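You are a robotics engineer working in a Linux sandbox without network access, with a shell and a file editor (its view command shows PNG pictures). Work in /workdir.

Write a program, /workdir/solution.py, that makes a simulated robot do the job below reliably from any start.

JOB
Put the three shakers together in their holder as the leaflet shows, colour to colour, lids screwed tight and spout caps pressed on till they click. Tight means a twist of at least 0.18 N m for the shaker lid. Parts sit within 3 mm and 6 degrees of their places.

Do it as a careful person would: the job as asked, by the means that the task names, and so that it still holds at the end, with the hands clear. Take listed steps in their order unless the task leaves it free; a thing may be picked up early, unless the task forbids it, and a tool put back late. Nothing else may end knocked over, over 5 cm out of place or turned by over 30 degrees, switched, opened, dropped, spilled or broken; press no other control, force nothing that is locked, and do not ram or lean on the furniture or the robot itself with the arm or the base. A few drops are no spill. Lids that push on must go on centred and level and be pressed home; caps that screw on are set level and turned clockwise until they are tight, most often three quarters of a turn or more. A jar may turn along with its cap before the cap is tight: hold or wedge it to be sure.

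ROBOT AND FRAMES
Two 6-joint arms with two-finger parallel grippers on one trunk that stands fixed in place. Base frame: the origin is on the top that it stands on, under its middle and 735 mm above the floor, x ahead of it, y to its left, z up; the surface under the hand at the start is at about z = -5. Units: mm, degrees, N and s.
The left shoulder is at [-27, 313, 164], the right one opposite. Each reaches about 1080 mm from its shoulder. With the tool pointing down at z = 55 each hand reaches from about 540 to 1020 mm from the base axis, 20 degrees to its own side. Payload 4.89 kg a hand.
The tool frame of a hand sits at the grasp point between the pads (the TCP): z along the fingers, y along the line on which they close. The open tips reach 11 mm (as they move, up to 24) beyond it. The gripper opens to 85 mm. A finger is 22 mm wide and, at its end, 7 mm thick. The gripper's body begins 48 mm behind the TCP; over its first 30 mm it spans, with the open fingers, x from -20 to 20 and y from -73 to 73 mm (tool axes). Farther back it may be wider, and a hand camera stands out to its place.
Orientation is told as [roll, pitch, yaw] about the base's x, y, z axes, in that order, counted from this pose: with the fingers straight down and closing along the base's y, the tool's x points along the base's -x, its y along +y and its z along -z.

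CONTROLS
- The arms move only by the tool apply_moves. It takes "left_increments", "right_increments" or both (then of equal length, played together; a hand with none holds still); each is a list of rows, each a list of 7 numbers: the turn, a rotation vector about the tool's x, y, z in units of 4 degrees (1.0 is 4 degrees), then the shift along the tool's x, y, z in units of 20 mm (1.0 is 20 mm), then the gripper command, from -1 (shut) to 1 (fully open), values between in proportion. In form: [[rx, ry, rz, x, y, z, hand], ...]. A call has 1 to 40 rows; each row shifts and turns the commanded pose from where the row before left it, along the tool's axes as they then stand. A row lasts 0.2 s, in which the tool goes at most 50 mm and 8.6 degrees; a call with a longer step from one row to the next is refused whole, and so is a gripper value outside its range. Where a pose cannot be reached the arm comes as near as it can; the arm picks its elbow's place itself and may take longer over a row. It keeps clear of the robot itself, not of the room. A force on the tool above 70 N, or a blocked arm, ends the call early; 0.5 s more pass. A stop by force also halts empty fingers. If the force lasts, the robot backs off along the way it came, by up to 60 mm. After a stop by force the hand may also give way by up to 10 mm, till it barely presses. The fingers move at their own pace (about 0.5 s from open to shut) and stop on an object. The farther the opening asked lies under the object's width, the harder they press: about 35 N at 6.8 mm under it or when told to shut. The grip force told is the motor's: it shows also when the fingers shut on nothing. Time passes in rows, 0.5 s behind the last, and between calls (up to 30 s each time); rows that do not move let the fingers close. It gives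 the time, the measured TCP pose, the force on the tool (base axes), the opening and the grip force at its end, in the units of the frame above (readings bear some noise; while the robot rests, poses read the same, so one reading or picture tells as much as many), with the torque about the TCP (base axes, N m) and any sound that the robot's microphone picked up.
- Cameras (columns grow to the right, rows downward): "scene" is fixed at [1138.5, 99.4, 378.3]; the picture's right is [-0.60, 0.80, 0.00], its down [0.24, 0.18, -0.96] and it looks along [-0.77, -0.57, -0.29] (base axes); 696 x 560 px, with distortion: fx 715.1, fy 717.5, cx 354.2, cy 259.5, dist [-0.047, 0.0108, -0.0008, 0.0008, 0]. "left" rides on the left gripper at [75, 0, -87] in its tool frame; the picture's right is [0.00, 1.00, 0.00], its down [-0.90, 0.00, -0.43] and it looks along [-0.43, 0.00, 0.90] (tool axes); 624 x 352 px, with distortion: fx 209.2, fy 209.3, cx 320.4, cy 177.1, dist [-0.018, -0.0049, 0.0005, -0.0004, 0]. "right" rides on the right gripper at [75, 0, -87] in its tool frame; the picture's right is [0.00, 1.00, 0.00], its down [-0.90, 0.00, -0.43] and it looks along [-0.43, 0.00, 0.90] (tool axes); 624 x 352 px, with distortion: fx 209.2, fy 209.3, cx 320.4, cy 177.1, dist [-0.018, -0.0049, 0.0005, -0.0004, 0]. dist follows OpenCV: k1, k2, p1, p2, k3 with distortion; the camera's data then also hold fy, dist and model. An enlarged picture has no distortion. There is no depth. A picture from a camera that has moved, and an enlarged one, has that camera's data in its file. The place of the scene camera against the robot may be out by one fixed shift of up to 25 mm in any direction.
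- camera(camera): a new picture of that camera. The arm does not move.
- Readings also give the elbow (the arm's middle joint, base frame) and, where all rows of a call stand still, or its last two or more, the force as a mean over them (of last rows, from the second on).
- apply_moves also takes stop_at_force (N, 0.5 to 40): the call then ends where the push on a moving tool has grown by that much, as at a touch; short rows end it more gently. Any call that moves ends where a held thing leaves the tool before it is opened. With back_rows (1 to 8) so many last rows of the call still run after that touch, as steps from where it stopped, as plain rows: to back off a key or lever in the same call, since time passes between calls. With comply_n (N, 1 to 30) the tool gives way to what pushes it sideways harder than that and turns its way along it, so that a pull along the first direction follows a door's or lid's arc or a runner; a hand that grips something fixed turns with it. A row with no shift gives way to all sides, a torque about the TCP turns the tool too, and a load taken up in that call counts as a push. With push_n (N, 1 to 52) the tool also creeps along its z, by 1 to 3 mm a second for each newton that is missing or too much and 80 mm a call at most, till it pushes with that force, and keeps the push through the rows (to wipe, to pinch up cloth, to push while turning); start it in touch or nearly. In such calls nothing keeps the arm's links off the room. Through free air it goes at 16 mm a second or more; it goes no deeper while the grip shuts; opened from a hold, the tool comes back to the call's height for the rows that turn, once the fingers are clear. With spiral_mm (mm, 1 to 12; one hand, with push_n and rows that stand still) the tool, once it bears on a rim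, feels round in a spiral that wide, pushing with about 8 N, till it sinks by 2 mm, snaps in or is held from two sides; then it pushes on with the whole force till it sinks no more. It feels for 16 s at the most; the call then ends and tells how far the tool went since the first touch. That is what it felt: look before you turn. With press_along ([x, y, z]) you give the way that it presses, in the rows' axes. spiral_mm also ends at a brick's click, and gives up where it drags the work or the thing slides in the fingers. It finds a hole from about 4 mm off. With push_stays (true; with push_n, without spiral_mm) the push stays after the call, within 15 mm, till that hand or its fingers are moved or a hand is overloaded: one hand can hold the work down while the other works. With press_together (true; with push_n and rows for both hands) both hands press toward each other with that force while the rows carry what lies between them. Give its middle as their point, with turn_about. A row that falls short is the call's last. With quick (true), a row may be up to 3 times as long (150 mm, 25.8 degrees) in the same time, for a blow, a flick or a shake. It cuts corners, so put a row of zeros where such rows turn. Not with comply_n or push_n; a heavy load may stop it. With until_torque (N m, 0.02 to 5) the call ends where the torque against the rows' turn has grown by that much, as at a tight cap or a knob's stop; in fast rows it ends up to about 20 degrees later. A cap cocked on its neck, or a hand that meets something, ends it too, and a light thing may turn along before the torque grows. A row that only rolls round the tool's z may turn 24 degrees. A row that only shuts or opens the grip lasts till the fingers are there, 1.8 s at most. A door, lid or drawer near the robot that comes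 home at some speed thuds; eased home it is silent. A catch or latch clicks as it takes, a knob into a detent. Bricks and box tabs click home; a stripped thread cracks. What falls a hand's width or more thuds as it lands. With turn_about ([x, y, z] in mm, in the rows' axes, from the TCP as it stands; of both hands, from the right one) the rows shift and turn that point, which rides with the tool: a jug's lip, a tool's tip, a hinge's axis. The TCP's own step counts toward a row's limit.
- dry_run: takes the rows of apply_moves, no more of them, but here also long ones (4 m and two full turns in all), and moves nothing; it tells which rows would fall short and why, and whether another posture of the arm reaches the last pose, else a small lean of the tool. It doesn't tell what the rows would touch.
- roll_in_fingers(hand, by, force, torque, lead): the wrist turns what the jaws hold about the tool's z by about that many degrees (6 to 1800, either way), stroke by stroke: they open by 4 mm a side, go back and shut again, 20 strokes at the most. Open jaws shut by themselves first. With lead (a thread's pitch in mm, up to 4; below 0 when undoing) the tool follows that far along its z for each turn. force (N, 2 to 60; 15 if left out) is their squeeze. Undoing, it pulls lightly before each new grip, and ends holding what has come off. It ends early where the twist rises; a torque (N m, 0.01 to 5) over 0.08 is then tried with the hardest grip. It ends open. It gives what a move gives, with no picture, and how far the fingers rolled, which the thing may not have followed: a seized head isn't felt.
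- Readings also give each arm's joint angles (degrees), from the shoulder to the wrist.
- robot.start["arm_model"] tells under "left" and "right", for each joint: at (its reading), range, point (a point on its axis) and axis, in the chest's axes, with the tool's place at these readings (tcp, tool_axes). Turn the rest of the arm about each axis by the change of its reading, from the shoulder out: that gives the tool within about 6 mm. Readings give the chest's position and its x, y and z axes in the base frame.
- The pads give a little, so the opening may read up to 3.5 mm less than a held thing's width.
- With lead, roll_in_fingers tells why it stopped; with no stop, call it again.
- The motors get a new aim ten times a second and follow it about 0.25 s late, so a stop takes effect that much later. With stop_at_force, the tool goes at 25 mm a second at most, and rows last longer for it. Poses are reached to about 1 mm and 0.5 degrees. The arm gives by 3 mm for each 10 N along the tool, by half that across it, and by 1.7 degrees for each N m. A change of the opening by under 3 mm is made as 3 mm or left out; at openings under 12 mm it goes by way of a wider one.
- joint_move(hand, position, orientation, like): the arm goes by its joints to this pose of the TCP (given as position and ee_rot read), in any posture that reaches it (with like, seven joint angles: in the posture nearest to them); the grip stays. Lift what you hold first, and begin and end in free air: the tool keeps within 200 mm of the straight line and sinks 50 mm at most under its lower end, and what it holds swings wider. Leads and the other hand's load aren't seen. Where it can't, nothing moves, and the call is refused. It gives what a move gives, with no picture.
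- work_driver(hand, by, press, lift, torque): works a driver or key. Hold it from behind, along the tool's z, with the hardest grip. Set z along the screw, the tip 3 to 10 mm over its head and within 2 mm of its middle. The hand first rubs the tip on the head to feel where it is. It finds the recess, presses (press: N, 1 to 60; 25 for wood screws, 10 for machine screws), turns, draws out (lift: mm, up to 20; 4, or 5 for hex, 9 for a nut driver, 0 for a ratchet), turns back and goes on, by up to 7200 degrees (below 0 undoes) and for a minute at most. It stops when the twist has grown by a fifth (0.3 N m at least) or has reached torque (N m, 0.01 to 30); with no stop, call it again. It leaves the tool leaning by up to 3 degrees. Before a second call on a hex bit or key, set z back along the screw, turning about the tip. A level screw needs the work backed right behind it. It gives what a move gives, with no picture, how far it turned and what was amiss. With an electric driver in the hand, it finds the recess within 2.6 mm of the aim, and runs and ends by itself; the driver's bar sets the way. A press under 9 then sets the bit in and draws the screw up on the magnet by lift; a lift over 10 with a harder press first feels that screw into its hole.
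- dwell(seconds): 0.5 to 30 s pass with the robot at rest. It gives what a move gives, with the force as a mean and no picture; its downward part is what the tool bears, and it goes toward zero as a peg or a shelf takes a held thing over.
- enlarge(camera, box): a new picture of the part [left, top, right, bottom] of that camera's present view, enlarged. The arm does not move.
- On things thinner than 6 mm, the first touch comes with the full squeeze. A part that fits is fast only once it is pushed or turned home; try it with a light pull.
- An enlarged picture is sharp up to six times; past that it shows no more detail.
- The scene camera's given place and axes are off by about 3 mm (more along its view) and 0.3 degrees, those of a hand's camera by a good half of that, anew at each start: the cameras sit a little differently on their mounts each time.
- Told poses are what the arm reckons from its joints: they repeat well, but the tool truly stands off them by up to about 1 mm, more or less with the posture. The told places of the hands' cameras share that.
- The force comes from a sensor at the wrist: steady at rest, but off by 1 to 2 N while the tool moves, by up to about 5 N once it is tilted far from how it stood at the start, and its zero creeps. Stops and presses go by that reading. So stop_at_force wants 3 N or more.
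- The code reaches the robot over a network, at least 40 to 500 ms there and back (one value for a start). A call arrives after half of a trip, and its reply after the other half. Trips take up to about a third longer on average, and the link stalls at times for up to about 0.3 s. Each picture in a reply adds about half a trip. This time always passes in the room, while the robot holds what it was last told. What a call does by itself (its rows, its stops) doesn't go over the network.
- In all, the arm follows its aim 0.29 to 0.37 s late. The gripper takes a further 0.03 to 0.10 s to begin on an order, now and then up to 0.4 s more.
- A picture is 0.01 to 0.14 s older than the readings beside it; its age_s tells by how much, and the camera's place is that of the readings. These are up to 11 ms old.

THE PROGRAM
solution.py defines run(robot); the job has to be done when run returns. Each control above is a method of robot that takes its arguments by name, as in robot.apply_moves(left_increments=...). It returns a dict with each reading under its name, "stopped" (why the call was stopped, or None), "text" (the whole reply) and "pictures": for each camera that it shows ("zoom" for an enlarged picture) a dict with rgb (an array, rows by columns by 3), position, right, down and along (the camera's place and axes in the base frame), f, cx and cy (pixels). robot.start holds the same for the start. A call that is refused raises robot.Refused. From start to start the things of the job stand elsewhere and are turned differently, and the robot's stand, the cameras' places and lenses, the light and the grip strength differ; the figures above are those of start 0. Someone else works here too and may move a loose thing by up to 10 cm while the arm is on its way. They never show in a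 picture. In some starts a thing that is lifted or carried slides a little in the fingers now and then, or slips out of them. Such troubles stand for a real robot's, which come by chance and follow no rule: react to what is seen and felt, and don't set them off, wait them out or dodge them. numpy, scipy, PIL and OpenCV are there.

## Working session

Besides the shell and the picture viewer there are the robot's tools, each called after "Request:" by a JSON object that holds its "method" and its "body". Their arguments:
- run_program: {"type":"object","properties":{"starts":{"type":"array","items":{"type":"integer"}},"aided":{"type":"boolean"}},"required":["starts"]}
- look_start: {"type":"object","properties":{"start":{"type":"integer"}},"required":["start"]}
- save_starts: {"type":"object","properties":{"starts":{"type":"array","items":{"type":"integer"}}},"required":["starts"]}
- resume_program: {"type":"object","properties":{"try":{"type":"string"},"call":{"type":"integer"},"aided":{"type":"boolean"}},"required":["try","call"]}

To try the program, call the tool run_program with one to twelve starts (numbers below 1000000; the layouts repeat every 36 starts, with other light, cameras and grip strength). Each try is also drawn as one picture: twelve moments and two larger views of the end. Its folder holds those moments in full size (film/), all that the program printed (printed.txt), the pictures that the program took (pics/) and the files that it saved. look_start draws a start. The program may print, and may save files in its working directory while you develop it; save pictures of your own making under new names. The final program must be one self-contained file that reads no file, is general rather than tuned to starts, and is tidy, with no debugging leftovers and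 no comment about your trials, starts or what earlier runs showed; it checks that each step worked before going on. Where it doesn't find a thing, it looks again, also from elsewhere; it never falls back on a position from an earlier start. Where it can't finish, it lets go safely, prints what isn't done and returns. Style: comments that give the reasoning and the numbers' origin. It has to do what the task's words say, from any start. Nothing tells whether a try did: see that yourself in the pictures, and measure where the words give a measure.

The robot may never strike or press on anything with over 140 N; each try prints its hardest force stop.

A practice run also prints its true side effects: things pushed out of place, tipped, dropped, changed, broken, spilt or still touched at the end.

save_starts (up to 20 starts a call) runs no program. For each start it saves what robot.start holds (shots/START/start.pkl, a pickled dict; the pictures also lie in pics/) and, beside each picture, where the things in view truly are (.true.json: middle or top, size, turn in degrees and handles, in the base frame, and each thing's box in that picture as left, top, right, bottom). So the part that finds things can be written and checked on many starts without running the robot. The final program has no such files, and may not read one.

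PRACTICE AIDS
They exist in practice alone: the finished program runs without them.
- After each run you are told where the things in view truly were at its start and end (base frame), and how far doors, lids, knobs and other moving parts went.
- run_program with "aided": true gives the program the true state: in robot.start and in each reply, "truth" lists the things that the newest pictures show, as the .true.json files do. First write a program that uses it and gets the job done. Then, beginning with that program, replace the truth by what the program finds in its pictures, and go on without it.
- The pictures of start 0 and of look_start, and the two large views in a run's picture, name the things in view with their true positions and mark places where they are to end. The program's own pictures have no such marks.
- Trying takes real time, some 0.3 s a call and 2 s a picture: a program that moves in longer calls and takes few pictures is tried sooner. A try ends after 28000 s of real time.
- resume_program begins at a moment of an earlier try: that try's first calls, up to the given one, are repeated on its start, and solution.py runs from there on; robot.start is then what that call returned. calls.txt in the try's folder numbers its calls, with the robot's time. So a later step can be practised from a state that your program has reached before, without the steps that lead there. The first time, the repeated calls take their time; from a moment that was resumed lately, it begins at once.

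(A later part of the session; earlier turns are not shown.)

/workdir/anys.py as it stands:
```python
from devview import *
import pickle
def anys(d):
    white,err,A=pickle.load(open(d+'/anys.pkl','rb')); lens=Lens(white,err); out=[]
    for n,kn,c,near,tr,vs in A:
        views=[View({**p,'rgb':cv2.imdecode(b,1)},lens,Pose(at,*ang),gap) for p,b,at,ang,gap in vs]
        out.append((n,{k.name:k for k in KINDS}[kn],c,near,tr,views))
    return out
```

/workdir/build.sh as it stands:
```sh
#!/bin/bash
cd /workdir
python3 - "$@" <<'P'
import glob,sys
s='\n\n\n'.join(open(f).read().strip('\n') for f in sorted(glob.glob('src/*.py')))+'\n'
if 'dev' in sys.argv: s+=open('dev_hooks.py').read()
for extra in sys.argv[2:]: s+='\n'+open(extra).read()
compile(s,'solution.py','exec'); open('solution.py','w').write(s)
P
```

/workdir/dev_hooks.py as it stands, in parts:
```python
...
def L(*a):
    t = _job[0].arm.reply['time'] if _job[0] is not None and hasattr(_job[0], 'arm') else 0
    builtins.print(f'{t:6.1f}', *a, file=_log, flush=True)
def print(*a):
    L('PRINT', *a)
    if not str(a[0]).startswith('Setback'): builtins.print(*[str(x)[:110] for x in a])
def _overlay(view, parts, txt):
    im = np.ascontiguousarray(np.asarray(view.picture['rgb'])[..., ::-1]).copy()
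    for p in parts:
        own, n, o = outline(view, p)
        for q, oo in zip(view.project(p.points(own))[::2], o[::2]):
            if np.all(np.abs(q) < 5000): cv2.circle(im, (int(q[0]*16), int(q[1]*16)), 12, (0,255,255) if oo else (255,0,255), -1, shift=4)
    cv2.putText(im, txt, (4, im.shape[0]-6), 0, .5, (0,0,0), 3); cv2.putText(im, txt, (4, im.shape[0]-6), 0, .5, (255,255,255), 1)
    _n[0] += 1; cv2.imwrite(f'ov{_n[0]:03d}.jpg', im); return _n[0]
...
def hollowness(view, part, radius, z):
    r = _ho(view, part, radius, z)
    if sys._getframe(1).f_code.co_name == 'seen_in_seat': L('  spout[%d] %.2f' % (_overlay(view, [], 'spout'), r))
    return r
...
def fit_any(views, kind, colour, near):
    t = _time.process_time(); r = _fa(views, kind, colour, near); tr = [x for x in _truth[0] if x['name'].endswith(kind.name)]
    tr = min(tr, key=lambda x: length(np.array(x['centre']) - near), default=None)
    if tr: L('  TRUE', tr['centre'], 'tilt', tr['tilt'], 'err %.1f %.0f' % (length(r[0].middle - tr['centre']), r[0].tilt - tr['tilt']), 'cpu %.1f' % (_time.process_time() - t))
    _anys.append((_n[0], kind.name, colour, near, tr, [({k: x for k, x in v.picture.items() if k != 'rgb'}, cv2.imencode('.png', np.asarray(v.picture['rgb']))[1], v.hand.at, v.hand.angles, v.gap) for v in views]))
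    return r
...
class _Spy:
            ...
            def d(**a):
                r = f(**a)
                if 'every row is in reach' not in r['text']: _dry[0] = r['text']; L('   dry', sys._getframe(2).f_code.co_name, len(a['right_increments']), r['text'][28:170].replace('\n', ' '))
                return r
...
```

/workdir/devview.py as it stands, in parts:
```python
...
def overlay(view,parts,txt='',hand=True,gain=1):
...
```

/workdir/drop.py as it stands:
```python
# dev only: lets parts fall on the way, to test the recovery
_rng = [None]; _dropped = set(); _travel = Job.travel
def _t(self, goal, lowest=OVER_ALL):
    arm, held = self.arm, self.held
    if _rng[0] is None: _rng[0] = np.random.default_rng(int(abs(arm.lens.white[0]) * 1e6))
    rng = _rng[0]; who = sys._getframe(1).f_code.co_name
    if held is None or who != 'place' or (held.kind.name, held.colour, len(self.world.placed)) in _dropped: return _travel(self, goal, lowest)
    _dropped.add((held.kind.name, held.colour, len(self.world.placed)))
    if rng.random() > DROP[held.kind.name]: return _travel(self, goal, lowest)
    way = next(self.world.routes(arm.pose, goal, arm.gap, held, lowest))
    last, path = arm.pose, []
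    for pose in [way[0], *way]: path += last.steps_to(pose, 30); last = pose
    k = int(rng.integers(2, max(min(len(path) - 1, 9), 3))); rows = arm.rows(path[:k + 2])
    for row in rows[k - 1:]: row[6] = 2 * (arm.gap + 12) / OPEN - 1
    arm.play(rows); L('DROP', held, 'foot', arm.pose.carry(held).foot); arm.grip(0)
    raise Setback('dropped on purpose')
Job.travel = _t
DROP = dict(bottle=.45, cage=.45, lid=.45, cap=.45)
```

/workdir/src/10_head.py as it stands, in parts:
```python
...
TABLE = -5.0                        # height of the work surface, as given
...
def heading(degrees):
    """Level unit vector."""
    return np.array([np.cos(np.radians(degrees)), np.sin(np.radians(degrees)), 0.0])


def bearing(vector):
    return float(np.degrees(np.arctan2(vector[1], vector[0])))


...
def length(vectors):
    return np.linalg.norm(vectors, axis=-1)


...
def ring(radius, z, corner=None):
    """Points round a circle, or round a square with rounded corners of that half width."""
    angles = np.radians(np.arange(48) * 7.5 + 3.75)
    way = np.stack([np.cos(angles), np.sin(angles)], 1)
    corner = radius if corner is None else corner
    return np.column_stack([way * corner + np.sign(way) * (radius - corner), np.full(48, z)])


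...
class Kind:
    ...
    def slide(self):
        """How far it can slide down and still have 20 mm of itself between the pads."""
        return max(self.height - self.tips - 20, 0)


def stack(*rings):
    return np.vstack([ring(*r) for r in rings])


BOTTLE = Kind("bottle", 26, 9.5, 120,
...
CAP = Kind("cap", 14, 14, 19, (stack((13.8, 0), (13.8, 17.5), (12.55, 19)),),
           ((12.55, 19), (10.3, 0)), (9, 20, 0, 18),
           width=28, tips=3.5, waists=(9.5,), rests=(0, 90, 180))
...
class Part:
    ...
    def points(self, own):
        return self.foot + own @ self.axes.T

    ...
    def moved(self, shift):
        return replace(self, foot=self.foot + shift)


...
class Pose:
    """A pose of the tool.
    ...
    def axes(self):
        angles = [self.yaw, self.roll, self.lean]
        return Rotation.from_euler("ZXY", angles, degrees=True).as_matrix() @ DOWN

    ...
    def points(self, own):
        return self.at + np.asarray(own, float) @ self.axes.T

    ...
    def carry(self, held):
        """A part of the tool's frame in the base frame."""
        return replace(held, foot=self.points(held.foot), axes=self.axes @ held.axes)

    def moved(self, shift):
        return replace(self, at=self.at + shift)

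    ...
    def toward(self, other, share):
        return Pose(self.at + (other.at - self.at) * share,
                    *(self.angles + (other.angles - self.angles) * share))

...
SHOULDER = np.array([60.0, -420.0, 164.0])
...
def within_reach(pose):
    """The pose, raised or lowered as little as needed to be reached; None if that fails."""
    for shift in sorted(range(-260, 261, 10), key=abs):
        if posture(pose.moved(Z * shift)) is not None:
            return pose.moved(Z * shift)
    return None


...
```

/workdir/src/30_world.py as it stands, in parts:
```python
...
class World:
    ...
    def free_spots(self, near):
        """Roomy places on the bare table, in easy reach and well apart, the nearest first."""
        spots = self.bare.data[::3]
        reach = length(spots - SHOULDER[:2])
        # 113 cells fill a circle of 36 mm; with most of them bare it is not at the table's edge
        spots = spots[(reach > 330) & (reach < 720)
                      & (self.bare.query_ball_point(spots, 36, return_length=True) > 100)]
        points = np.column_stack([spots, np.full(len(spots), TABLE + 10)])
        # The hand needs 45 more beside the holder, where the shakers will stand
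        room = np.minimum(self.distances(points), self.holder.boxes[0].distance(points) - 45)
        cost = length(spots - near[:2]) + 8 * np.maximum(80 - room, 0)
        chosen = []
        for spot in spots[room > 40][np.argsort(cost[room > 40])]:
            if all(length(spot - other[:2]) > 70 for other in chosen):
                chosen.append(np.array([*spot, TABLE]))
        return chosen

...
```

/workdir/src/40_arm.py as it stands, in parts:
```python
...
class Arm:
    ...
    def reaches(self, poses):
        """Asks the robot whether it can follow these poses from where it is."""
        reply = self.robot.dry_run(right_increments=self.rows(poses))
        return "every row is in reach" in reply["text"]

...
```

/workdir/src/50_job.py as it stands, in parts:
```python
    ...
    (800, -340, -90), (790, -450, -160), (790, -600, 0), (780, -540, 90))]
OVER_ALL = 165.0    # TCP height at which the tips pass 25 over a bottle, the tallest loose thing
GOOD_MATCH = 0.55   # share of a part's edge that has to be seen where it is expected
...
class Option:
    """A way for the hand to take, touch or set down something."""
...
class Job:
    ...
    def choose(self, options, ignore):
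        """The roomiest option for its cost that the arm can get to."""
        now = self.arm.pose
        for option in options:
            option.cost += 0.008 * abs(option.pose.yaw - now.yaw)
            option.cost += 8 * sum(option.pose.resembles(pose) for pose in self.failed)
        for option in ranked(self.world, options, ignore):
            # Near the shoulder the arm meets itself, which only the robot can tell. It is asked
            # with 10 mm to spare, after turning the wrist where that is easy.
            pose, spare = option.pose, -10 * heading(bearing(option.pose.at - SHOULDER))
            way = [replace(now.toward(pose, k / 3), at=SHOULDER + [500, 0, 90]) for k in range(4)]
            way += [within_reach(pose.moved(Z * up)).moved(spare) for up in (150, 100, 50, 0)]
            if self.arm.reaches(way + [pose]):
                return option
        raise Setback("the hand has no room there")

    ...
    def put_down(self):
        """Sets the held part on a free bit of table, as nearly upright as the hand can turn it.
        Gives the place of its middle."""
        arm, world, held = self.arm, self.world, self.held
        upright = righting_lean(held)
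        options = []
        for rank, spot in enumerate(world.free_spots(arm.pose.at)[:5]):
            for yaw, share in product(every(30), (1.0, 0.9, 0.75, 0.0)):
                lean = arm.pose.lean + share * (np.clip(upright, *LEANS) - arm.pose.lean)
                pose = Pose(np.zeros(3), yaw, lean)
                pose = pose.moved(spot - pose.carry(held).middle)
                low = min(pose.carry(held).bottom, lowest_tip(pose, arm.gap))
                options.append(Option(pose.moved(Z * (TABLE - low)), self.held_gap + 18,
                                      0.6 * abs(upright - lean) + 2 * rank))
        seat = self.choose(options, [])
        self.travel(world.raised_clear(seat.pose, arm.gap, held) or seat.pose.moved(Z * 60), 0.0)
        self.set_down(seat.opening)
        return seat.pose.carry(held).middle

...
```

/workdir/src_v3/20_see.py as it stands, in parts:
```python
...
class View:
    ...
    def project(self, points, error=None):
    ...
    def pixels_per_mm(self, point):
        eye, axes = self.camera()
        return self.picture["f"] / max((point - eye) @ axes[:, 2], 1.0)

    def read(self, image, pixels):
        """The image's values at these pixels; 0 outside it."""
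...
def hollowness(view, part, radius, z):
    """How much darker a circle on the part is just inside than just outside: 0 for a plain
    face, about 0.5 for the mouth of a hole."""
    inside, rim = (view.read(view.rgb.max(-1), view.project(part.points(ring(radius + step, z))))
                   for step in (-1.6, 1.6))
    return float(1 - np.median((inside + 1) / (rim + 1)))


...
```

```bash
cd /workdir; cat > t11.py <<'E'
from anys import *
A=[a for a in anys('runs/022_start60') if a[1] is CAP and a[4] and 80<a[4]['tilt']<100]
ims=[]
for n,kind,c,near,tr,views in A:
    p,m=fit_any(views,kind,c,near)
    print(n,c,tr['centre'],round(m,2),round(bearing(p.axes[:,2])))
    for v in views:
        s=v.eye-p.middle; s/=length(s); f=p.axes[:,2]@s; z=CAP.height if f>0 else 0
        h=hollowness(v,p,CAP.creases[1][0],z); print('   facing %.2f hollow %.2f'%(f,h))
        q=v.project(p.middle).astype(int); k=int(26*v.pixels_per_mm(p.middle))
        im=overlay(v,[p],hand=False,gain=1.5); im=cv2.getRectSubPix(im,(2*k,2*k),(float(q[0]),float(q[1]))); ims.append(cv2.resize(im,(200,200)))
cv2.imwrite('view/a.png',np.vstack([np.hstack(ims[i:i+3]) for i in range(0,len(ims),3)][-3:]))
E
python3 t11.py
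```

```text
260 blue [764.0, -447.0, 9.0] 0.87 62
   facing -0.50 hollow 0.02
   facing -0.06 hollow 0.02
   facing 0.52 hollow -0.06
268 blue [774.0, -418.0, 9.0] 0.85 62
   facing -0.48 hollow 0.06
   facing -0.08 hollow 0.03
   facing 0.51 hollow -0.11
289 blue [749.0, -372.0, 9.0] 0.84 89
   facing -0.56 hollow 0.47
   facing 0.14 hollow -0.01
   facing 0.44 hollow 0.01
```

View /workdir/view/a.png

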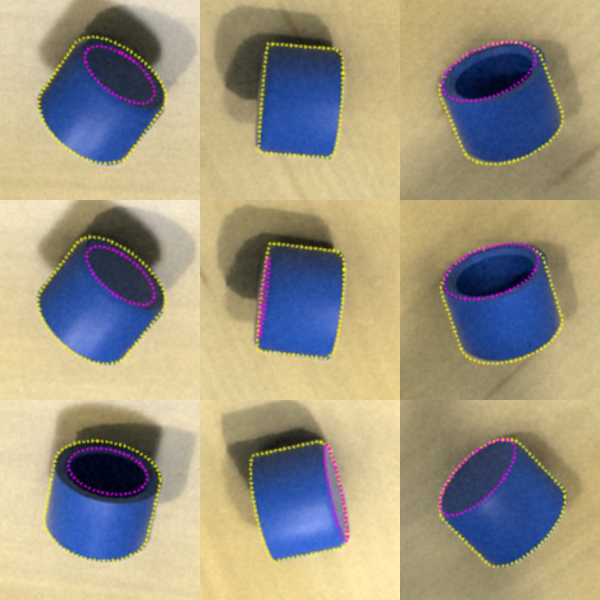

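```bash
cd /workdir; cat > t12.py <<'E'
from anys import *
from multiprocessing import Pool
def h2(view, part, radius, z):
    light=view.rgb.max(-1)
    disc=np.vstack([ring(r*radius,z) for r in (.3,.55,.8)])
    inside,rim=(view.read(light,view.project(part.points(p))) for p in (disc,ring(radius+1.6,z)))
    return float(1-(np.percentile(inside,20)+1)/(np.median(rim)+1))
def one(d):
    out=[]
    try: A=anys(d)
    except Exception as e: return out
    for n,kind,c,near,tr,views in A:
        if kind is not CAP or not tr: continue
        p,m=fit_any(views,kind,c,near)
        if m<.55 or length(p.middle-tr['centre'])>5: continue
        rows=[]
        for v in views:
            s=v.eye-p.middle; s/=length(s); f=p.axes[:,2]@s; z=CAP.height if f>0 else 0
            rows.append((f,hollowness(v,p,10.3,z),h2(v,p,10.3,z)))
        out.append((d[5:],n,c,tr['tilt'],round(p.tilt),np.array(rows)))
    return out
R=sum(Pool(6).map(one,glob.glob('runs/02[02]_*')),[])
pickle.dump(R,open('caps.pkl','wb'))
for name,sel in (('upright (plain)',lambda r:r[3]<10),('upside down (hollow)',lambda r:r[3]>170)):
    a=np.vstack([r[5] for r in R if sel(r)]); print(name,len(a),'old',np.percentile(a[:,1],[0,5,50,95,100]).round(2),'new',np.percentile(a[:,2],[0,5,50,95,100]).round(2))
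for r in R:
    if 10<=r[3]<=170: print(*r[:5],[tuple(x.round(2).tolist()) for x in r[5] if abs(x[0])>.2])
E
python3 t12.py
```

```text
upright (plain) 243 old [-0.09 -0.07 -0.02 -0.    0.02] new [-0.09 -0.06 -0.01  0.02  0.08]
upside down (hollow) 21 old [0.33 0.43 0.62 0.72 0.72] new [0.51 0.51 0.73 0.85 0.85]
022_start50 279 blue 90 90 [(-0.37, 0.52, 0.62), (-0.24, 0.5, 0.57), (0.57, -0.02, 0.02)]
022_start50 302 green 87 90 [(-0.47, 0.69, 0.79), (0.49, -0.01, 0.01)]
022_start61 273 red 90 90 [(0.22, 0.02, 0.1), (-0.53, 0.2, 0.3)]
022_start54 214 red 87 90 [(0.37, 0.07, 0.1), (-0.28, 0.24, 0.53), (-0.34, 0.31, 0.4)]
022_start54 225 red 87 90 [(0.37, 0.06, 0.09), (-0.27, 0.22, 0.52), (-0.35, 0.25, 0.4)]
022_start54 233 red 89 90 [(-0.41, 0.36, 0.68), (0.53, -0.02, 0.01)]
022_start54 256 green 90 90 [(-0.55, 0.69, 0.77), (0.36, 0.04, 0.05), (0.24, 0.05, 0.08)]
020_start52 213 green 89 90 [(-0.32, 0.31, 0.69), (-0.29, 0.61, 0.74), (0.57, 0.0, 0.03)]
022_start60 260 blue 89 90 [(-0.5, 0.02, 0.06), (0.52, -0.06, 0.39)]
022_start60 268 blue 89 90 [(-0.48, 0.06, 0.08), (0.51, -0.11, 0.2)]
022_start60 289 blue 90 90 [(-0.56, 0.47, 0.53), (0.44, 0.01, 0.05)]
020_start58 244 blue 87 90 [(0.37, 0.04, 0.1), (0.24, 0.06, 0.23), (-0.58, 0.22, 0.25)]
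020_start58 257 blue 87 90 [(0.38, 0.04, 0.09), (0.24, 0.06, 0.23), (-0.58, 0.3, 0.31)]
020_start53 257 red 89 90 [(-0.53, 0.62, 0.74), (0.39, -0.02, 0.0), (0.28, -0.01, 0.04)]
020_start51 255 blue 90 90 [(0.57, -0.0, 0.06), (-0.25, 0.19, 0.33), (-0.36, 0.11, 0.26)]
```

```bash
cd /workdir; cat > ed.py <<'E'
def sub(path, old, new):
    s=open(path).read(); assert s.count(old)==1,(path,old[:60],s.count(old)); open(path,'w').write(s.replace(old,new))
H,S,W,A,J,D='src/10_head.py','src/20_see.py','src/30_world.py','src/40_arm.py','src/50_job.py','dev_hooks.py'
E
python3 - <<'E'
from ed import *
sub(S,'''    """How much darker a circle on the part is just inside than just outside: 0 for a plain
    face, about 0.5 for the mouth of a hole."""
    inside, rim = (view.read(view.rgb.max(-1), view.project(part.points(ring(radius + step, z))))
                   for step in (-1.6, 1.6))
    return float(1 - np.median((inside + 1) / (rim + 1)))''','''    """How much darker the darkest fifth of a disc on the part is than the rim round it: about
    0 for a plain face, 0.3 to 0.8 for the mouth of a hole."""
    disc = stack(*[(share * radius, z) for share in (0.3, 0.55, 0.8)])
    inside, rim = (view.read(view.rgb.max(-1), view.project(part.points(own)))
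                   for own in (disc, ring(radius + 1.6, z)))
    return float(1 - (np.percentile(inside, 20) + 1) / (np.median(rim) + 1))''')
sub(D,"L('  spout[%d] %.2f' % (_overlay(view, [], 'spout'), r))","""
        inside, rim = (view.read(view.rgb.max(-1), view.project(part.points(ring(radius + step, z)))) for step in (-1.6, 1.6))
        L('  spout[%d] %.2f old %.2f' % (_overlay(view, [], 'spout'), r, 1 - np.median((inside + 1) / (rim + 1))))""")
sub(J,'''            # Near the shoulder the arm meets itself, which only the robot can tell. It is asked
            # with 10 mm to spare, after turning the wrist where that is easy.
            pose, spare = option.pose, -10 * heading(bearing(option.pose.at - SHOULDER))
            way = [replace(now.toward(pose, k / 3), at=SHOULDER + [500, 0, 90]) for k in range(4)]
            way += [within_reach(pose.moved(Z * up)).moved(spare) for up in (150, 100, 50, 0)]
            if self.arm.reaches(way + [pose]):
''','''            # Near the shoulder the arm meets itself, which only the robot can tell. It is asked
            # about the way down, with 10 mm to spare.
            pose, spare = option.pose, -10 * heading(bearing(option.pose.at - SHOULDER))
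            down = [within_reach(pose.moved(Z * up)).moved(spare) for up in (150, 100, 50, 0)]
            if self.arm.reaches([now.toward(AT_EASE, 0.5), AT_EASE, AT_EASE.toward(down[0], 0.5),
                                 *down, pose]):
''')
sub(J,"OVER_ALL = 165.0 ","AT_EASE = Pose(SHOULDER + [500, 0, 90], -15.0)      # all joints are far from their ends here\nOVER_ALL = 165.0 ")
sub(W,'''        cost = length(spots - near[:2]) + 8 * np.maximum(80 - room, 0)
''','''        # From 400 to 600 out the hand can lean any way, as it must to stand a part up
        awkward = np.maximum(abs(length(spots - SHOULDER[:2]) - 500) - 100, 0)
        cost = length(spots - near[:2]) + 8 * np.maximum(80 - room, 0) + 5 * awkward
''')
sub(J,'''                pose = pose.moved(spot - pose.carry(held).middle)
''','''                if share and held.kind.topples(pose.carry(held).tilt):
                    continue
                pose = pose.moved(spot - pose.carry(held).middle)
''')
sub(H,'''        return max(self.height - self.tips - 20, 0)
''','''        return max(self.height - self.tips - 20, 0)

    def topples(self, tilt):
        """Whether, let go at this tilt, it is near tipping over the edge that it stands on."""
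        tipping = np.degrees(np.arctan2(self.radius, self.height / 2))
        return min(abs(tilt - rest) for rest in self.rests) > 0.75 * tipping
''')
E
./build.sh dev drop.py; awk 'length>100{print FILENAME": "FNR}' src/*.py; sed -n '/    def put_down/,/def set_aside/p' src/50_job.py
```

```text
    def put_down(self):
        """Sets the held part on a free bit of table, as nearly upright as the hand can turn it.
        Gives the place of its middle."""
        arm, world, held = self.arm, self.world, self.held
        upright = righting_lean(held)
        options = []
        for rank, spot in enumerate(world.free_spots(arm.pose.at)[:5]):
            for yaw, share in product(every(30), (1.0, 0.9, 0.75, 0.0)):
                lean = arm.pose.lean + share * (np.clip(upright, *LEANS) - arm.pose.lean)
                pose = Pose(np.zeros(3), yaw, lean)
                if share and held.kind.topples(pose.carry(held).tilt):
                    continue
                pose = pose.moved(spot - pose.carry(held).middle)
                low = min(pose.carry(held).bottom, lowest_tip(pose, arm.gap))
                options.append(Option(pose.moved(Z * (TABLE - low)), self.held_gap + 18,
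                                      0.6 * abs(upright - lean) + 2 * rank))
        seat = self.choose(options, [])
        self.travel(world.raised_clear(seat.pose, arm.gap, held) or seat.pose.moved(Z * 60), 0.0)
        self.set_down(seat.opening)
        return seat.pose.carry(held).middle

    def set_aside(self, part):
```

```bash
cd /workdir; python3 - <<'E'
from ed import *
sub(J,'''                options.append(Option(pose.moved(Z * (TABLE - low)), self.held_gap + 18,
                                      0.6 * abs(upright - lean) + 2 * rank))
''','''                # A part that still lies is easiest to take again across the arm's line
                in_line = abs(pose.carry(held).axes[:, 2] @ heading(bearing(spot - SHOULDER)))
                options.append(Option(pose.moved(Z * (TABLE - low)), self.held_gap + 18,
                                      0.6 * abs(upright - lean) + 2 * rank + 6 * in_line))
''')
E
./build.sh dev; awk 'length>100{print FILENAME": "FNR}' src/*.py
```

```text
(no output)
```

Request:
{"method": "run_program", "body": {"starts": [74,75,82,83,84,95,98,99,100,101,102,103]}}

```text
start 74: the program ran to its end; ended at 870 s after 588 calls; force stops 0; side effects: none; picture: runs/023_start74/film.png
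truly, at the start (base frame, mm): shaker bottle middle [300.0, -645.0, 55.0], turned 20.0 degrees; mixing cage middle [350.0, -356.0, 12.0], turned -41.0 degrees; shaker bottle middle [792.0, -505.0, 55.0], turned 157.0 degrees; mixing cage middle [472.0, -620.0, 12.0], turned 91.0 degrees; shaker bottle middle [295.0, -560.0, 55.0], turned 176.0 degrees; mixing cage middle [350.0, -452.0, 12.0], turned -99.0 degrees; shaker lid middle [867.0, -393.0, 13.0], turned -47.0 degrees; spout cap middle [665.0, -386.0, 5.0], turned -119.0 degrees; shaker lid middle [616.0, -471.0, 13.0], turned -27.0 degrees; spout cap middle [717.0, -355.0, 5.0], turned -5.0 degrees; shaker lid middle [555.0, -298.0, 13.0], turned 117.0 degrees; spout cap middle [689.0, -446.0, 5.0], turned 58.0 degrees
truly, at the end (base frame, mm): shaker bottle middle [653.0, -550.0, 61.0], turned -2.0 degrees; mixing cage middle [477.0, -549.0, 120.0], turned -43.0 degrees; shaker bottle middle [565.0, -550.0, 61.0], turned 89.0 degrees; mixing cage middle [566.0, -550.0, 120.0], turned 90.0 degrees; shaker bottle middle [477.0, -550.0, 61.0], turned 178.0 degrees; mixing cage middle [653.0, -550.0, 120.0], turned -99.0 degrees; shaker lid middle [653.0, -550.0, 125.0], turned 156.0 degrees; spout cap middle [653.0, -550.0, 138.0], turned -119.0 degrees; shaker lid middle [565.0, -550.0, 125.0], turned 147.0 degrees; spout cap middle [565.0, -550.0, 138.0], turned -5.0 degrees; shaker lid middle [477.0, -550.0, 126.0], turned -66.0 degrees; spout cap middle [477.0, -550.0, 138.0], turned 58.0 degrees; leaflet middle [604.0, -788.0, 128.0], turned 172.0 degrees; whisk middle [903.0, -575.0, 59.0], turned -180.0 degrees; post sleeve middle [903.0, -525.0, 60.0], turned -180.0 degrees
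All three shakers are put together.

start 75: the program ran to its end; ended at 1102 s after 597 calls; force stops 0; side effects: none; picture: runs/023_start75/film.png
truly, at the start (base frame, mm): shaker bottle middle [337.0, -555.0, 55.0], turned -60.0 degrees; mixing cage middle [847.0, -370.0, 12.0], turned -127.0 degrees; shaker bottle middle [824.0, -631.0, 55.0], turned -74.0 degrees; mixing cage middle [759.0, -458.0, 12.0], turned -167.0 degrees; shaker bottle middle [343.0, -454.0, 55.0], turned 36.0 degrees; mixing cage middle [551.0, -612.0, 12.0], turned -102.0 degrees; shaker lid middle [878.0, -497.0, 13.0], turned -24.0 degrees; spout cap middle [506.0, -481.0, 5.0], turned 164.0 degrees; shaker lid middle [612.0, -340.0, 13.0], turned 46.0 degrees; spout cap middle [682.0, -401.0, 5.0], turned -86.0 degrees; shaker lid middle [659.0, -471.0, 13.0], turned 94.0 degrees; spout cap middle [489.0, -645.0, 5.0], turned -88.0 degrees; leaflet middle [568.0, -797.0, 128.0], turned -176.0 degrees
truly, at the end (base frame, mm): shaker bottle middle [703.0, -550.0, 61.0], turned -92.0 degrees; shaker bottle middle [615.0, -550.0, 61.0], turned -92.0 degrees; mixing cage middle [616.0, -550.0, 120.0], turned -170.0 degrees; shaker bottle middle [528.0, -550.0, 61.0], turned 0.0 degrees; mixing cage middle [703.0, -550.0, 120.0], turned -102.0 degrees; shaker lid middle [703.0, -550.0, 126.0], turned 154.0 degrees; spout cap middle [703.0, -550.0, 138.0], turned 165.0 degrees; shaker lid middle [615.0, -550.0, 125.0], turned -141.0 degrees; spout cap middle [615.0, -550.0, 138.0], turned -87.0 degrees; shaker lid middle [528.0, -550.0, 125.0], turned -63.0 degrees; spout cap middle [528.0, -550.0, 138.0], turned -88.0 degrees; leaflet middle [568.0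, -797.0, 128.0], turned -176.0 degrees
All three shakers are put together.

start 82: the program ran to its end; ended at 886 s after 513 calls; force stops 0; side effects: none; picture: runs/023_start82/film.png
truly, at the start (base frame, mm): shaker bottle middle [316.0, -603.0, 55.0], turned -91.0 degrees; mixing cage middle [786.0, -421.0, 12.0], turned -60.0 degrees; shaker bottle middle [789.0, -642.0, 55.0], turned -89.0 degrees; mixing cage middle [690.0, -409.0, 12.0], turned 18.0 degrees; shaker bottle middle [306.0, -487.0, 55.0], turned -73.0 degrees; mixing cage middle [405.0, -618.0, 12.0], turned 105.0 degrees; shaker lid middle [543.0, -436.0, 13.0], turned 154.0 degrees; spout cap middle [625.0, -324.0, 5.0], turned -17.0 degrees; shaker lid middle [317.0, -342.0, 13.0], turned -50.0 degrees; spout cap middle [715.0, -283.0, 5.0], turned 104.0 degrees; shaker lid middle [734.0, -550.0, 13.0], turned -173.0 degrees; spout cap middle [438.0, -363.0, 5.0], turned 91.0 degrees; leaflet middle [518.0, -764.0, 128.0], turned 178.0 degrees; whisk middle [853.0, -575.0, 59.0], turned -180.0 degrees; post sleeve middle [853.0, -525.0, 60.0], turned -180.0 degrees; post sleeve middle [853.0, -475.0, 60.0], turned -180.0 degrees
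truly, at the end (base frame, mm): shaker bottle middle [603.0, -550.0, 61.0], turned -92.0 degrees; mixing cage middle [427.0, -550.0, 120.0], turned -63.0 degrees; shaker bottle middle [515.0, -550.0, 61.0], turned -92.0 degrees; mixing cage middle [515.0, -550.0, 120.0], turned 14.0 degrees; shaker bottle middle [428.0, -550.0, 61.0], turned -91.0 degrees; mixing cage middle [603.0, -549.0, 120.0], turned 102.0 degrees; shaker lid middle [603.0, -550.0, 126.0], turned -45.0 degrees; spout cap middle [603.0, -550.0, 138.0], turned -17.0 degrees; shaker lid middle [515.0, -550.0, 126.0], turned 95.0 degrees; spout cap middle [515.0, -550.0, 138.0], turned 104.0 degrees; shaker lid middle [428.0, -550.0, 125.0], turned 14.0 degrees; spout cap middle [428.0, -550.0, 138.0], turned 92.0 degrees; leaflet middle [518.0, -764.0, 128.0], turned 178.0 degrees; whisk middle [853.0, -575.0, 59.0], turned -180.0 degrees
All three shakers are put together.

start 83: the program ran to its end; ended at 740 s after 509 calls; force stops 0; side effects: none; picture: runs/023_start83/film.png
truly, at the start (base frame, mm): shaker bottle middle [381.0, -548.0, 55.0], turned -176.0 degrees; mixing cage middle [843.0, -450.0, 12.0], turned -90.0 degrees; shaker bottle middle [551.0, -270.0, 55.0], turned 149.0 degrees; mixing cage middle [772.0, -447.0, 12.0], turned 13.0 degrees; shaker bottle middle [333.0, -464.0, 55.0], turned 99.0 degrees; mixing cage middle [355.0, -382.0, 12.0], turned -75.0 degrees; shaker lid middle [842.0, -305.0, 13.0], turned 132.0 degrees; spout cap middle [500.0, -387.0, 5.0], turned 78.0 degrees; shaker lid middle [370.0, -302.0, 13.0], turned 163.0 degrees; spout cap middle [721.0, -362.0, 5.0], turned -88.0 degrees; shaker lid middle [734.0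, -556.0, 13.0], turned 13.0 degrees; spout cap middle [623.0, -402.0, 5.0], turned -67.0 degrees; leaflet middle [581.0, -721.0, 128.0], turned -177.0 degrees
truly, at the end (base frame, mm): shaker bottle middle [653.0, -500.0, 61.0], turned 178.0 degrees; mixing cage middle [478.0, -500.0, 120.0], turned -93.0 degrees; shaker bottle middle [565.0, -500.0, 61.0], turned 89.0 degrees; mixing cage middle [565.0, -500.0, 120.0], turned 10.0 degrees; shaker bottle middle [477.0, -500.0, 61.0], turned 88.0 degrees; mixing cage middle [653.0, -500.0, 120.0], turned -76.0 degrees; shaker lid middle [653.0, -500.0, 125.0], turned -19.0 degrees; spout cap middle [653.0, -500.0, 138.0], turned 79.0 degrees; shaker lid middle [565.0, -500.0, 125.0], turned -24.0 degrees; spout cap middle [565.0, -500.0, 138.0], turned -88.0 degrees; shaker lid middle [477.0, -500.0, 126.0], turned -168.0 degrees; spout cap middle [477.0, -500.0, 138.0], turned -66.0 degrees; leaflet middle [581.0, -721.0, 128.0], turned -177.0 degrees; whisk middle [903.0, -525.0, 59.0], turned -180.0 degrees; post sleeve middle [903.0, -475.0, 60.0], turned -180.0 degrees
All three shakers are put together.

start 84: the program ran to its end; ended at 877 s after 579 calls; force stops 0; side effects: none; picture: runs/023_start84/film.png
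truly, at the start (base frame, mm): shaker bottle middle [284.0, -353.0, 55.0], turned -135.0 degrees; mixing cage middle [574.0, -345.0, 12.0], turned 113.0 degrees; shaker bottle middle [647.0, -227.0, 55.0], turned 165.0 degrees; mixing cage middle [784.0, -430.0, 12.0], turned -32.0 degrees; shaker bottle middle [431.0, -256.0, 55.0], turned 50.0 degrees; mixing cage middle [277.0, -479.0, 12.0], turned -25.0 degrees; shaker lid middle [786.0, -297.0, 13.0], turned -151.0 degrees; spout cap middle [554.0, -562.0, 5.0], turned 100.0 degrees; shaker lid middle [458.0, -360.0, 13.0], turned 58.0 degrees; spout cap middle [612.0, -563.0, 5.0], turned 66.0 degrees; shaker lid middle [777.0, -548.0, 13.0], turned -75.0 degrees; spout cap middle [386.0, -461.0, 5.0], turned 47.0 degrees; leaflet middle [507.0, -713.0, 128.0], turned -178.0 degrees
truly, at the end (base frame, mm): shaker bottle middle [653.0, -500.0, 61.0], turned 178.0 degrees; mixing cage middle [653.0, -500.0, 120.0], turned 112.0 degrees; shaker bottle middle [565.0, -500.0, 61.0], turned 88.0 degrees; mixing cage middle [565.0, -500.0, 120.0], turned -38.0 degrees; shaker bottle middle [477.0, -500.0, 61.0], turned 88.0 degrees; mixing cage middle [478.0, -500.0, 120.0], turned -28.0 degrees; shaker lid middle [653.0, -500.0, 126.0], turned 11.0 degrees; spout cap middle [653.0, -500.0, 138.0], turned 160.0 degrees; shaker lid middle [565.0, -500.0, 126.0], turned -124.0 degrees; spout cap middle [565.0, -500.0, 138.0], turned 124.0 degrees; shaker lid middle [477.0, -500.0, 125.0], turned 72.0 degrees; spout cap middle [477.0, -500.0, 138.0], turned 48.0 degrees; leaflet middle [507.0, -713.0, 128.0], turned -178.0 degrees; whisk middle [903.0, -525.0, 59.0], turned -180.0 degrees
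All three shakers are put together.

start 95: the program ran to its end; ended at 808 s after 510 calls; force stops 0; side effects: none; picture: runs/023_start95/film.png
truly, at the start (base frame, mm): shaker bottle middle [395.0, -569.0, 55.0], turned -3.0 degrees; mixing cage middle [357.0, -442.0, 12.0], turned -33.0 degrees; shaker bottle middle [640.0, -279.0, 55.0], turned -103.0 degrees; mixing cage middle [662.0, -365.0, 12.0], turned -70.0 degrees; shaker bottle middle [317.0, -293.0, 55.0], turned -92.0 degrees; mixing cage middle [464.0, -412.0, 12.0], turned 60.0 degrees; shaker lid middle [731.0, -450.0, 13.0], turned 41.0 degrees; spout cap middle [442.0, -298.0, 5.0], turned 9.0 degrees; shaker lid middle [290.0, -546.0, 13.0], turned 155.0 degrees; spout cap middle [759.0, -377.0, 5.0], turned 21.0 degrees; shaker lid middle [748.0, -551.0, 13.0], turned 161.0 degrees; spout cap middle [604.0, -566.0, 5.0], turned -24.0 degrees; leaflet middle [558.0, -749.0, 128.0], turned 178.0 degrees
truly, at the end (base frame, mm): shaker bottle middle [603.0, -500.0, 61.0], turned -2.0 degrees; mixing cage middle [604.0, -500.0, 120.0], turned -34.0 degrees; shaker bottle middle [515.0, -500.0, 61.0], turned 178.0 degrees; mixing cage middle [516.0, -500.0, 120.0], turned -73.0 degrees; shaker bottle middle [427.0, -500.0, 61.0], turned -92.0 degrees; mixing cage middle [427.0, -499.0, 120.0], turned 58.0 degrees; shaker lid middle [603.0, -500.0, 126.0], turned -114.0 degrees; spout cap middle [603.0, -500.0, 138.0], turned 10.0 degrees; shaker lid middle [515.0, -500.0, 126.0], turned -28.0 degrees; spout cap middle [515.0, -500.0, 138.0], turned 21.0 degrees; shaker lid middle [427.0, -500.0, 126.0], turned -37.0 degrees; spout cap middle [427.0,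 -500.0, 138.0], turned -54.0 degrees; leaflet middle [558.0, -749.0, 128.0], turned 178.0 degrees; whisk middle [853.0, -525.0, 59.0], turned -180.0 degrees
All three shakers are put together.

start 98: the program ran to its end; ended at 1107 s after 655 calls; force stops 0; side effects: none; picture: runs/023_start98/film.png
truly, at the start (base frame, mm): shaker bottle middle [329.0, -283.0, 55.0], turned 162.0 degrees; mixing cage middle [441.0, -560.0, 12.0], turned 32.0 degrees; shaker bottle middle [525.0, -329.0, 55.0], turned -15.0 degrees; mixing cage middle [813.0, -408.0, 12.0], turned 161.0 degrees; shaker bottle middle [366.0, -453.0, 55.0], turned -69.0 degrees; mixing cage middle [633.0, -275.0, 12.0], turned 141.0 degrees; shaker lid middle [839.0, -562.0, 13.0], turned -87.0 degrees; spout cap middle [260.0, -444.0, 5.0], turned 175.0 degrees; shaker lid middle [420.0, -327.0, 13.0], turned -107.0 degrees; spout cap middle [712.0, -260.0, 5.0], turned 137.0 degrees; shaker lid middle [724.0, -411.0, 13.0], turned -14.0 degrees; spout cap middle [354.0, -651.0, 5.0], turned -127.0 degrees; leaflet middle [685.0, -717.0, 128.0], turned -176.0 degrees
truly, at the end (base frame, mm): shaker bottle middle [653.0, -500.0, 61.0], turned 178.0 degrees; mixing cage middle [477.0, -500.0, 120.0], turned 45.0 degrees; shaker bottle middle [565.0, -500.0, 61.0], turned -92.0 degrees; shaker bottle middle [477.0, -500.0, 61.0], turned -92.0 degrees; mixing cage middle [653.0, -500.0, 120.0], turned 140.0 degrees; shaker lid middle [653.0, -500.0, 126.0], turned 59.0 degrees; spout cap middle [653.0, -500.0, 138.0], turned 179.0 degrees; shaker lid middle [565.0, -500.0, 125.0], turned 60.0 degrees; spout cap middle [565.0, -500.0, 138.0], turned -148.0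 degrees; shaker lid middle [477.0, -500.0, 126.0], turned 133.0 degrees; spout cap middle [477.0, -500.0, 138.0], turned -126.0 degrees; leaflet middle [685.0, -717.0, 128.0], turned -176.0 degrees; whisk middle [903.0, -525.0, 59.0], turned -180.0 degrees; post sleeve middle [903.0, -475.0, 60.0], turned -180.0 degrees
All three shakers are put together.

start 99: the program ran to its end; ended at 353 s after 185 calls; force stops 0; side effects: none; picture: runs/023_start99/film.png
truly, at the start (base frame, mm): shaker bottle middle [368.0, -431.0, 55.0], turned -109.0 degrees; mixing cage middle [375.0, -532.0, 12.0], turned 167.0 degrees; shaker bottle middle [888.0, -589.0, 55.0], turned -172.0 degrees; mixing cage middle [807.0, -518.0, 12.0], turned -141.0 degrees; shaker bottle middle [552.0, -264.0, 55.0], turned -40.0 degrees; mixing cage middle [484.0, -621.0, 12.0], turned 91.0 degrees; shaker lid middle [812.0, -320.0, 13.0], turned 142.0 degrees; spout cap middle [703.0, -431.0, 5.0], turned 152.0 degrees; shaker lid middle [484.0, -443.0, 13.0], turned -85.0 degrees; spout cap middle [606.0, -414.0, 5.0], turned -44.0 degrees; shaker lid middle [806.0, -406.0, 13.0], turned 166.0 degrees; spout cap middle [627.0, -613.0, 5.0], turned -116.0 degrees; leaflet middle [651.0, -776.0, 128.0], turned -179.0 degrees
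truly, at the end (base frame, mm): shaker bottle middle [703.0, -550.0, 61.0], turned -90.0 degrees; mixing cage middle [375.0, -532.0, 12.0], turned 167.0 degrees; shaker bottle middle [888.0, -589.0, 55.0], turned -172.0 degrees; mixing cage middle [807.0, -518.0, 12.0], turned -141.0 degrees; shaker bottle middle [527.0, -550.0, 61.0], turned 0.0 degrees; mixing cage middle [484.0, -621.0, 12.0], turned 91.0 degrees; shaker lid middle [812.0, -320.0, 13.0], turned 142.0 degrees; spout cap middle [703.0, -431.0, 5.0], turned 152.0 degrees; shaker lid middle [484.0, -443.0, 13.0], turned -85.0 degrees; spout cap middle [606.0, -414.0, 5.0], turned -44.0 degrees; shaker lid middle [806.0, -406.0, 13.0], turned 166.0 degrees; spout cap middle [642.0, -317.0, 5.0], turned -116.0 degrees; whisk middle [953.0, -575.0, 59.0], turned -180.0 degrees; post sleeve middle [953.0, -525.0, 60.0], turned -180.0 degrees; post sleeve middle [953.0, -475.0, 60.0], turned -180.0 degrees; motor hood middle [1028.0, -570.0, 15.0], turned -180.0 degrees
Stopped: there is no clear way
Not done: red shaker: cage, lid, cap; green shaker: bottle, cage, lid, cap; blue shaker: cage, lid, cap

start 100: the program ran to its end; ended at 969 s after 576 calls; force stops 0; side effects: none; picture: runs/023_start100/film.png
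truly, at the start (base frame, mm): shaker bottle middle [347.0, -444.0, 55.0], turned 103.0 degrees; mixing cage middle [683.0, -356.0, 12.0], turned -94.0 degrees; shaker bottle middle [737.0, -560.0, 55.0], turned 154.0 degrees; mixing cage middle [525.0, -416.0, 12.0], turned 116.0 degrees; shaker bottle middle [347.0, -344.0, 55.0], turned 177.0 degrees; mixing cage middle [225.0, -512.0, 12.0], turned 81.0 degrees; shaker lid middle [777.0, -295.0, 13.0], turned -176.0 degrees; spout cap middle [572.0, -347.0, 5.0], turned 5.0 degrees; shaker lid middle [251.0, -326.0, 13.0], turned 103.0 degrees; spout cap middle [788.0, -491.0, 5.0], turned -89.0 degrees; shaker lid middle [508.0, -259.0, 13.0], turned -14.0 degrees; spout cap middle [487.0, -582.0, 5.0], turned 119.0 degrees; leaflet middle [553.0, -732.0, 128.0], turned 180.0 degrees
truly, at the end (base frame, mm): shaker bottle middle [603.0, -500.0, 61.0], turned 88.0 degrees; mixing cage middle [515.0, -499.0, 120.0], turned -95.0 degrees; shaker bottle middle [515.0, -500.0, 61.0], turned 88.0 degrees; mixing cage middle [427.0, -500.0, 120.0], turned 116.0 degrees; shaker bottle middle [428.0, -500.0, 61.0], turned -180.0 degrees; mixing cage middle [604.0, -500.0, 120.0], turned 78.0 degrees; shaker lid middle [603.0, -500.0, 126.0], turned -14.0 degrees; spout cap middle [603.0, -500.0, 138.0], turned 6.0 degrees; shaker lid middle [515.0, -500.0, 125.0], turned -86.0 degrees; spout cap middle [515.0, -500.0, 138.0], turned -90.0 degrees; shaker lid middle [428.0, -500.0, 126.0], turned -167.0 degrees; spout cap middle [428.0, -500.0, 138.0], turned 120.0 degrees; leaflet middle [553.0, -732.0, 128.0], turned 180.0 degrees
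All three shakers are put together.

start 101: the program ran to its end; ended at 828 s after 567 calls; force stops 0; side effects: none; picture: runs/023_start101/film.png
truly, at the start (base frame, mm): shaker bottle middle [319.0, -514.0, 55.0], turned 177.0 degrees; mixing cage middle [811.0, -278.0, 12.0], turned -65.0 degrees; shaker bottle middle [637.0, -444.0, 55.0], turned -148.0 degrees; mixing cage middle [490.0, -466.0, 12.0], turned -127.0 degrees; shaker bottle middle [228.0, -503.0, 55.0], turned 179.0 degrees; mixing cage middle [239.0, -590.0, 12.0], turned 168.0 degrees; shaker lid middle [777.0, -553.0, 13.0], turned -180.0 degrees; spout cap middle [383.0, -441.0, 5.0], turned 53.0 degrees; shaker lid middle [291.0, -424.0, 13.0], turned 160.0 degrees; spout cap middle [737.0, -354.0, 5.0], turned -163.0 degrees; shaker lid middle [724.0, -447.0, 13.0], turned 161.0 degrees; spout cap middle [486.0, -390.0, 5.0], turned 66.0 degrees; leaflet middle [490.0, -751.0, 128.0], turned 178.0 degrees
truly, at the end (base frame, mm): shaker bottle middle [604.0, -549.0, 61.0], turned 179.0 degrees; mixing cage middle [514.0, -549.0, 120.0], turned -70.0 degrees; shaker bottle middle [515.0, -550.0, 61.0], turned -92.0 degrees; mixing cage middle [603.0, -549.0, 120.0], turned -129.0 degrees; shaker bottle middle [428.0, -550.0, 61.0], turned 180.0 degrees; mixing cage middle [427.0, -550.0, 120.0], turned 168.0 degrees; shaker lid middle [604.0, -549.0, 126.0], turned -2.0 degrees; spout cap middle [604.0, -549.0, 138.0], turned 53.0 degrees; shaker lid middle [515.0, -550.0, 126.0], turned -24.0 degrees; spout cap middle [515.0, -550.0, 138.0], turned -163.0 degrees; shaker lid middle [428.0, -550.0, 125.0], turned -37.0 degrees; spout cap middle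 [428.0, -550.0, 138.0], turned 66.0 degrees; leaflet middle [490.0, -751.0, 128.0], turned 178.0 degrees
All three shakers are put together.

start 102: the program ran to its end; ended at 906 s after 620 calls; force stops 0; side effects: none; picture: runs/023_start102/film.png
truly, at the start (base frame, mm): shaker bottle middle [389.0, -284.0, 55.0], turned 93.0 degrees; mixing cage middle [398.0, -386.0, 12.0], turned -52.0 degrees; shaker bottle middle [513.0, -306.0, 55.0], turned 45.0 degrees; mixing cage middle [543.0, -609.0, 12.0], turned -116.0 degrees; shaker bottle middle [294.0, -509.0, 55.0], turned 80.0 degrees; mixing cage middle [249.0, -645.0, 12.0], turned -82.0 degrees; shaker lid middle [792.0, -412.0, 13.0], turned 64.0 degrees; spout cap middle [767.0, -549.0, 5.0], turned -89.0 degrees; shaker lid middle [303.0, -408.0, 13.0], turned -23.0 degrees; spout cap middle [683.0, -597.0, 5.0], turned -13.0 degrees; shaker lid middle [527.0, -464.0, 13.0], turned 117.0 degrees; spout cap middle [668.0, -406.0, 5.0], turned 1.0 degrees; leaflet middle [457.0, -796.0, 128.0], turned -178.0 degrees
truly, at the end (base frame, mm): shaker bottle middle [603.0, -550.0, 61.0], turned 88.0 degrees; mixing cage middle [604.0, -549.0, 120.0], turned -51.0 degrees; shaker bottle middle [515.0, -550.0, 61.0], turned -2.0 degrees; mixing cage middle [515.0, -550.0, 120.0], turned -89.0 degrees; shaker bottle middle [427.0, -550.0, 61.0], turned 178.0 degrees; shaker lid middle [603.0, -550.0, 125.0], turned -138.0 degrees; spout cap middle [603.0, -550.0, 138.0], turned -88.0 degrees; shaker lid middle [515.0, -550.0, 125.0], turned 148.0 degrees; spout cap middle [515.0, -550.0, 138.0], turned -13.0 degrees; shaker lid middle [427.0, -550.0, 126.0], turned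 -36.0 degrees; spout cap middle [427.0, -550.0, 138.0], turned 0.0 degrees; leaflet middle [457.0, -796.0, 128.0], turned -178.0 degrees; whisk middle [853.0, -575.0, 59.0], turned -180.0 degrees; post sleeve middle [853.0, -525.0, 60.0], turned -180.0 degrees
All three shakers are put together.

start 103: the program ran to its end; ended at 1101 s after 727 calls; force stops 0; side effects: none; picture: runs/023_start103/film.png
truly, at the start (base frame, mm): shaker bottle middle [396.0, -465.0, 55.0], turned 109.0 degrees; mixing cage middle [603.0, -368.0, 12.0], turned -175.0 degrees; shaker bottle middle [843.0, -429.0, 55.0], turned -6.0 degrees; mixing cage middle [674.0, -562.0, 12.0], turned -87.0 degrees; shaker bottle middle [303.0, -545.0, 55.0], turned -69.0 degrees; mixing cage middle [511.0, -302.0, 12.0], turned 117.0 degrees; shaker lid middle [838.0, -309.0, 13.0], turned -115.0 degrees; spout cap middle [681.0, -392.0, 5.0], turned 78.0 degrees; shaker lid middle [391.0, -253.0, 13.0], turned 152.0 degrees; spout cap middle [542.0, -378.0, 5.0], turned -163.0 degrees; shaker lid middle [811.0, -554.0, 13.0], turned -151.0 degrees; spout cap middle [500.0, -434.0, 5.0], turned -169.0 degrees; leaflet middle [588.0, -752.0, 128.0], turned 176.0 degrees
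truly, at the end (base frame, mm): shaker bottle middle [654.0, -500.0, 61.0], turned 0.0 degrees; mixing cage middle [654.0, -500.0, 120.0], turned 179.0 degrees; shaker bottle middle [565.0, -500.0, 61.0], turned -2.0 degrees; mixing cage middle [564.0, -500.0, 120.0], turned -86.0 degrees; shaker bottle middle [477.0, -500.0, 61.0], turned -2.0 degrees; mixing cage middle [477.0, -500.0, 120.0], turned 118.0 degrees; shaker lid middle [654.0, -500.0, 125.0], turned 61.0 degrees; spout cap middle [654.0, -500.0, 138.0], turned 79.0 degrees; shaker lid middle [565.0, -500.0, 126.0], turned -60.0 degrees; spout cap middle [565.0, -500.0, 138.0], turned -164.0 degrees; shaker lid middle [477.0, -500.0, 126.0], turned 24.0 degrees; spout cap middle [477.0, -500.0, 138.0], turned -163.0 degrees; leaflet middle [588.0, -752.0, 128.0], turned 176.0 degrees; whisk middle [903.0, -525.0, 59.0], turned -180.0 degrees; post sleeve middle [903.0, -475.0, 60.0], turned -180.0 degrees
All three shakers are put together.
```

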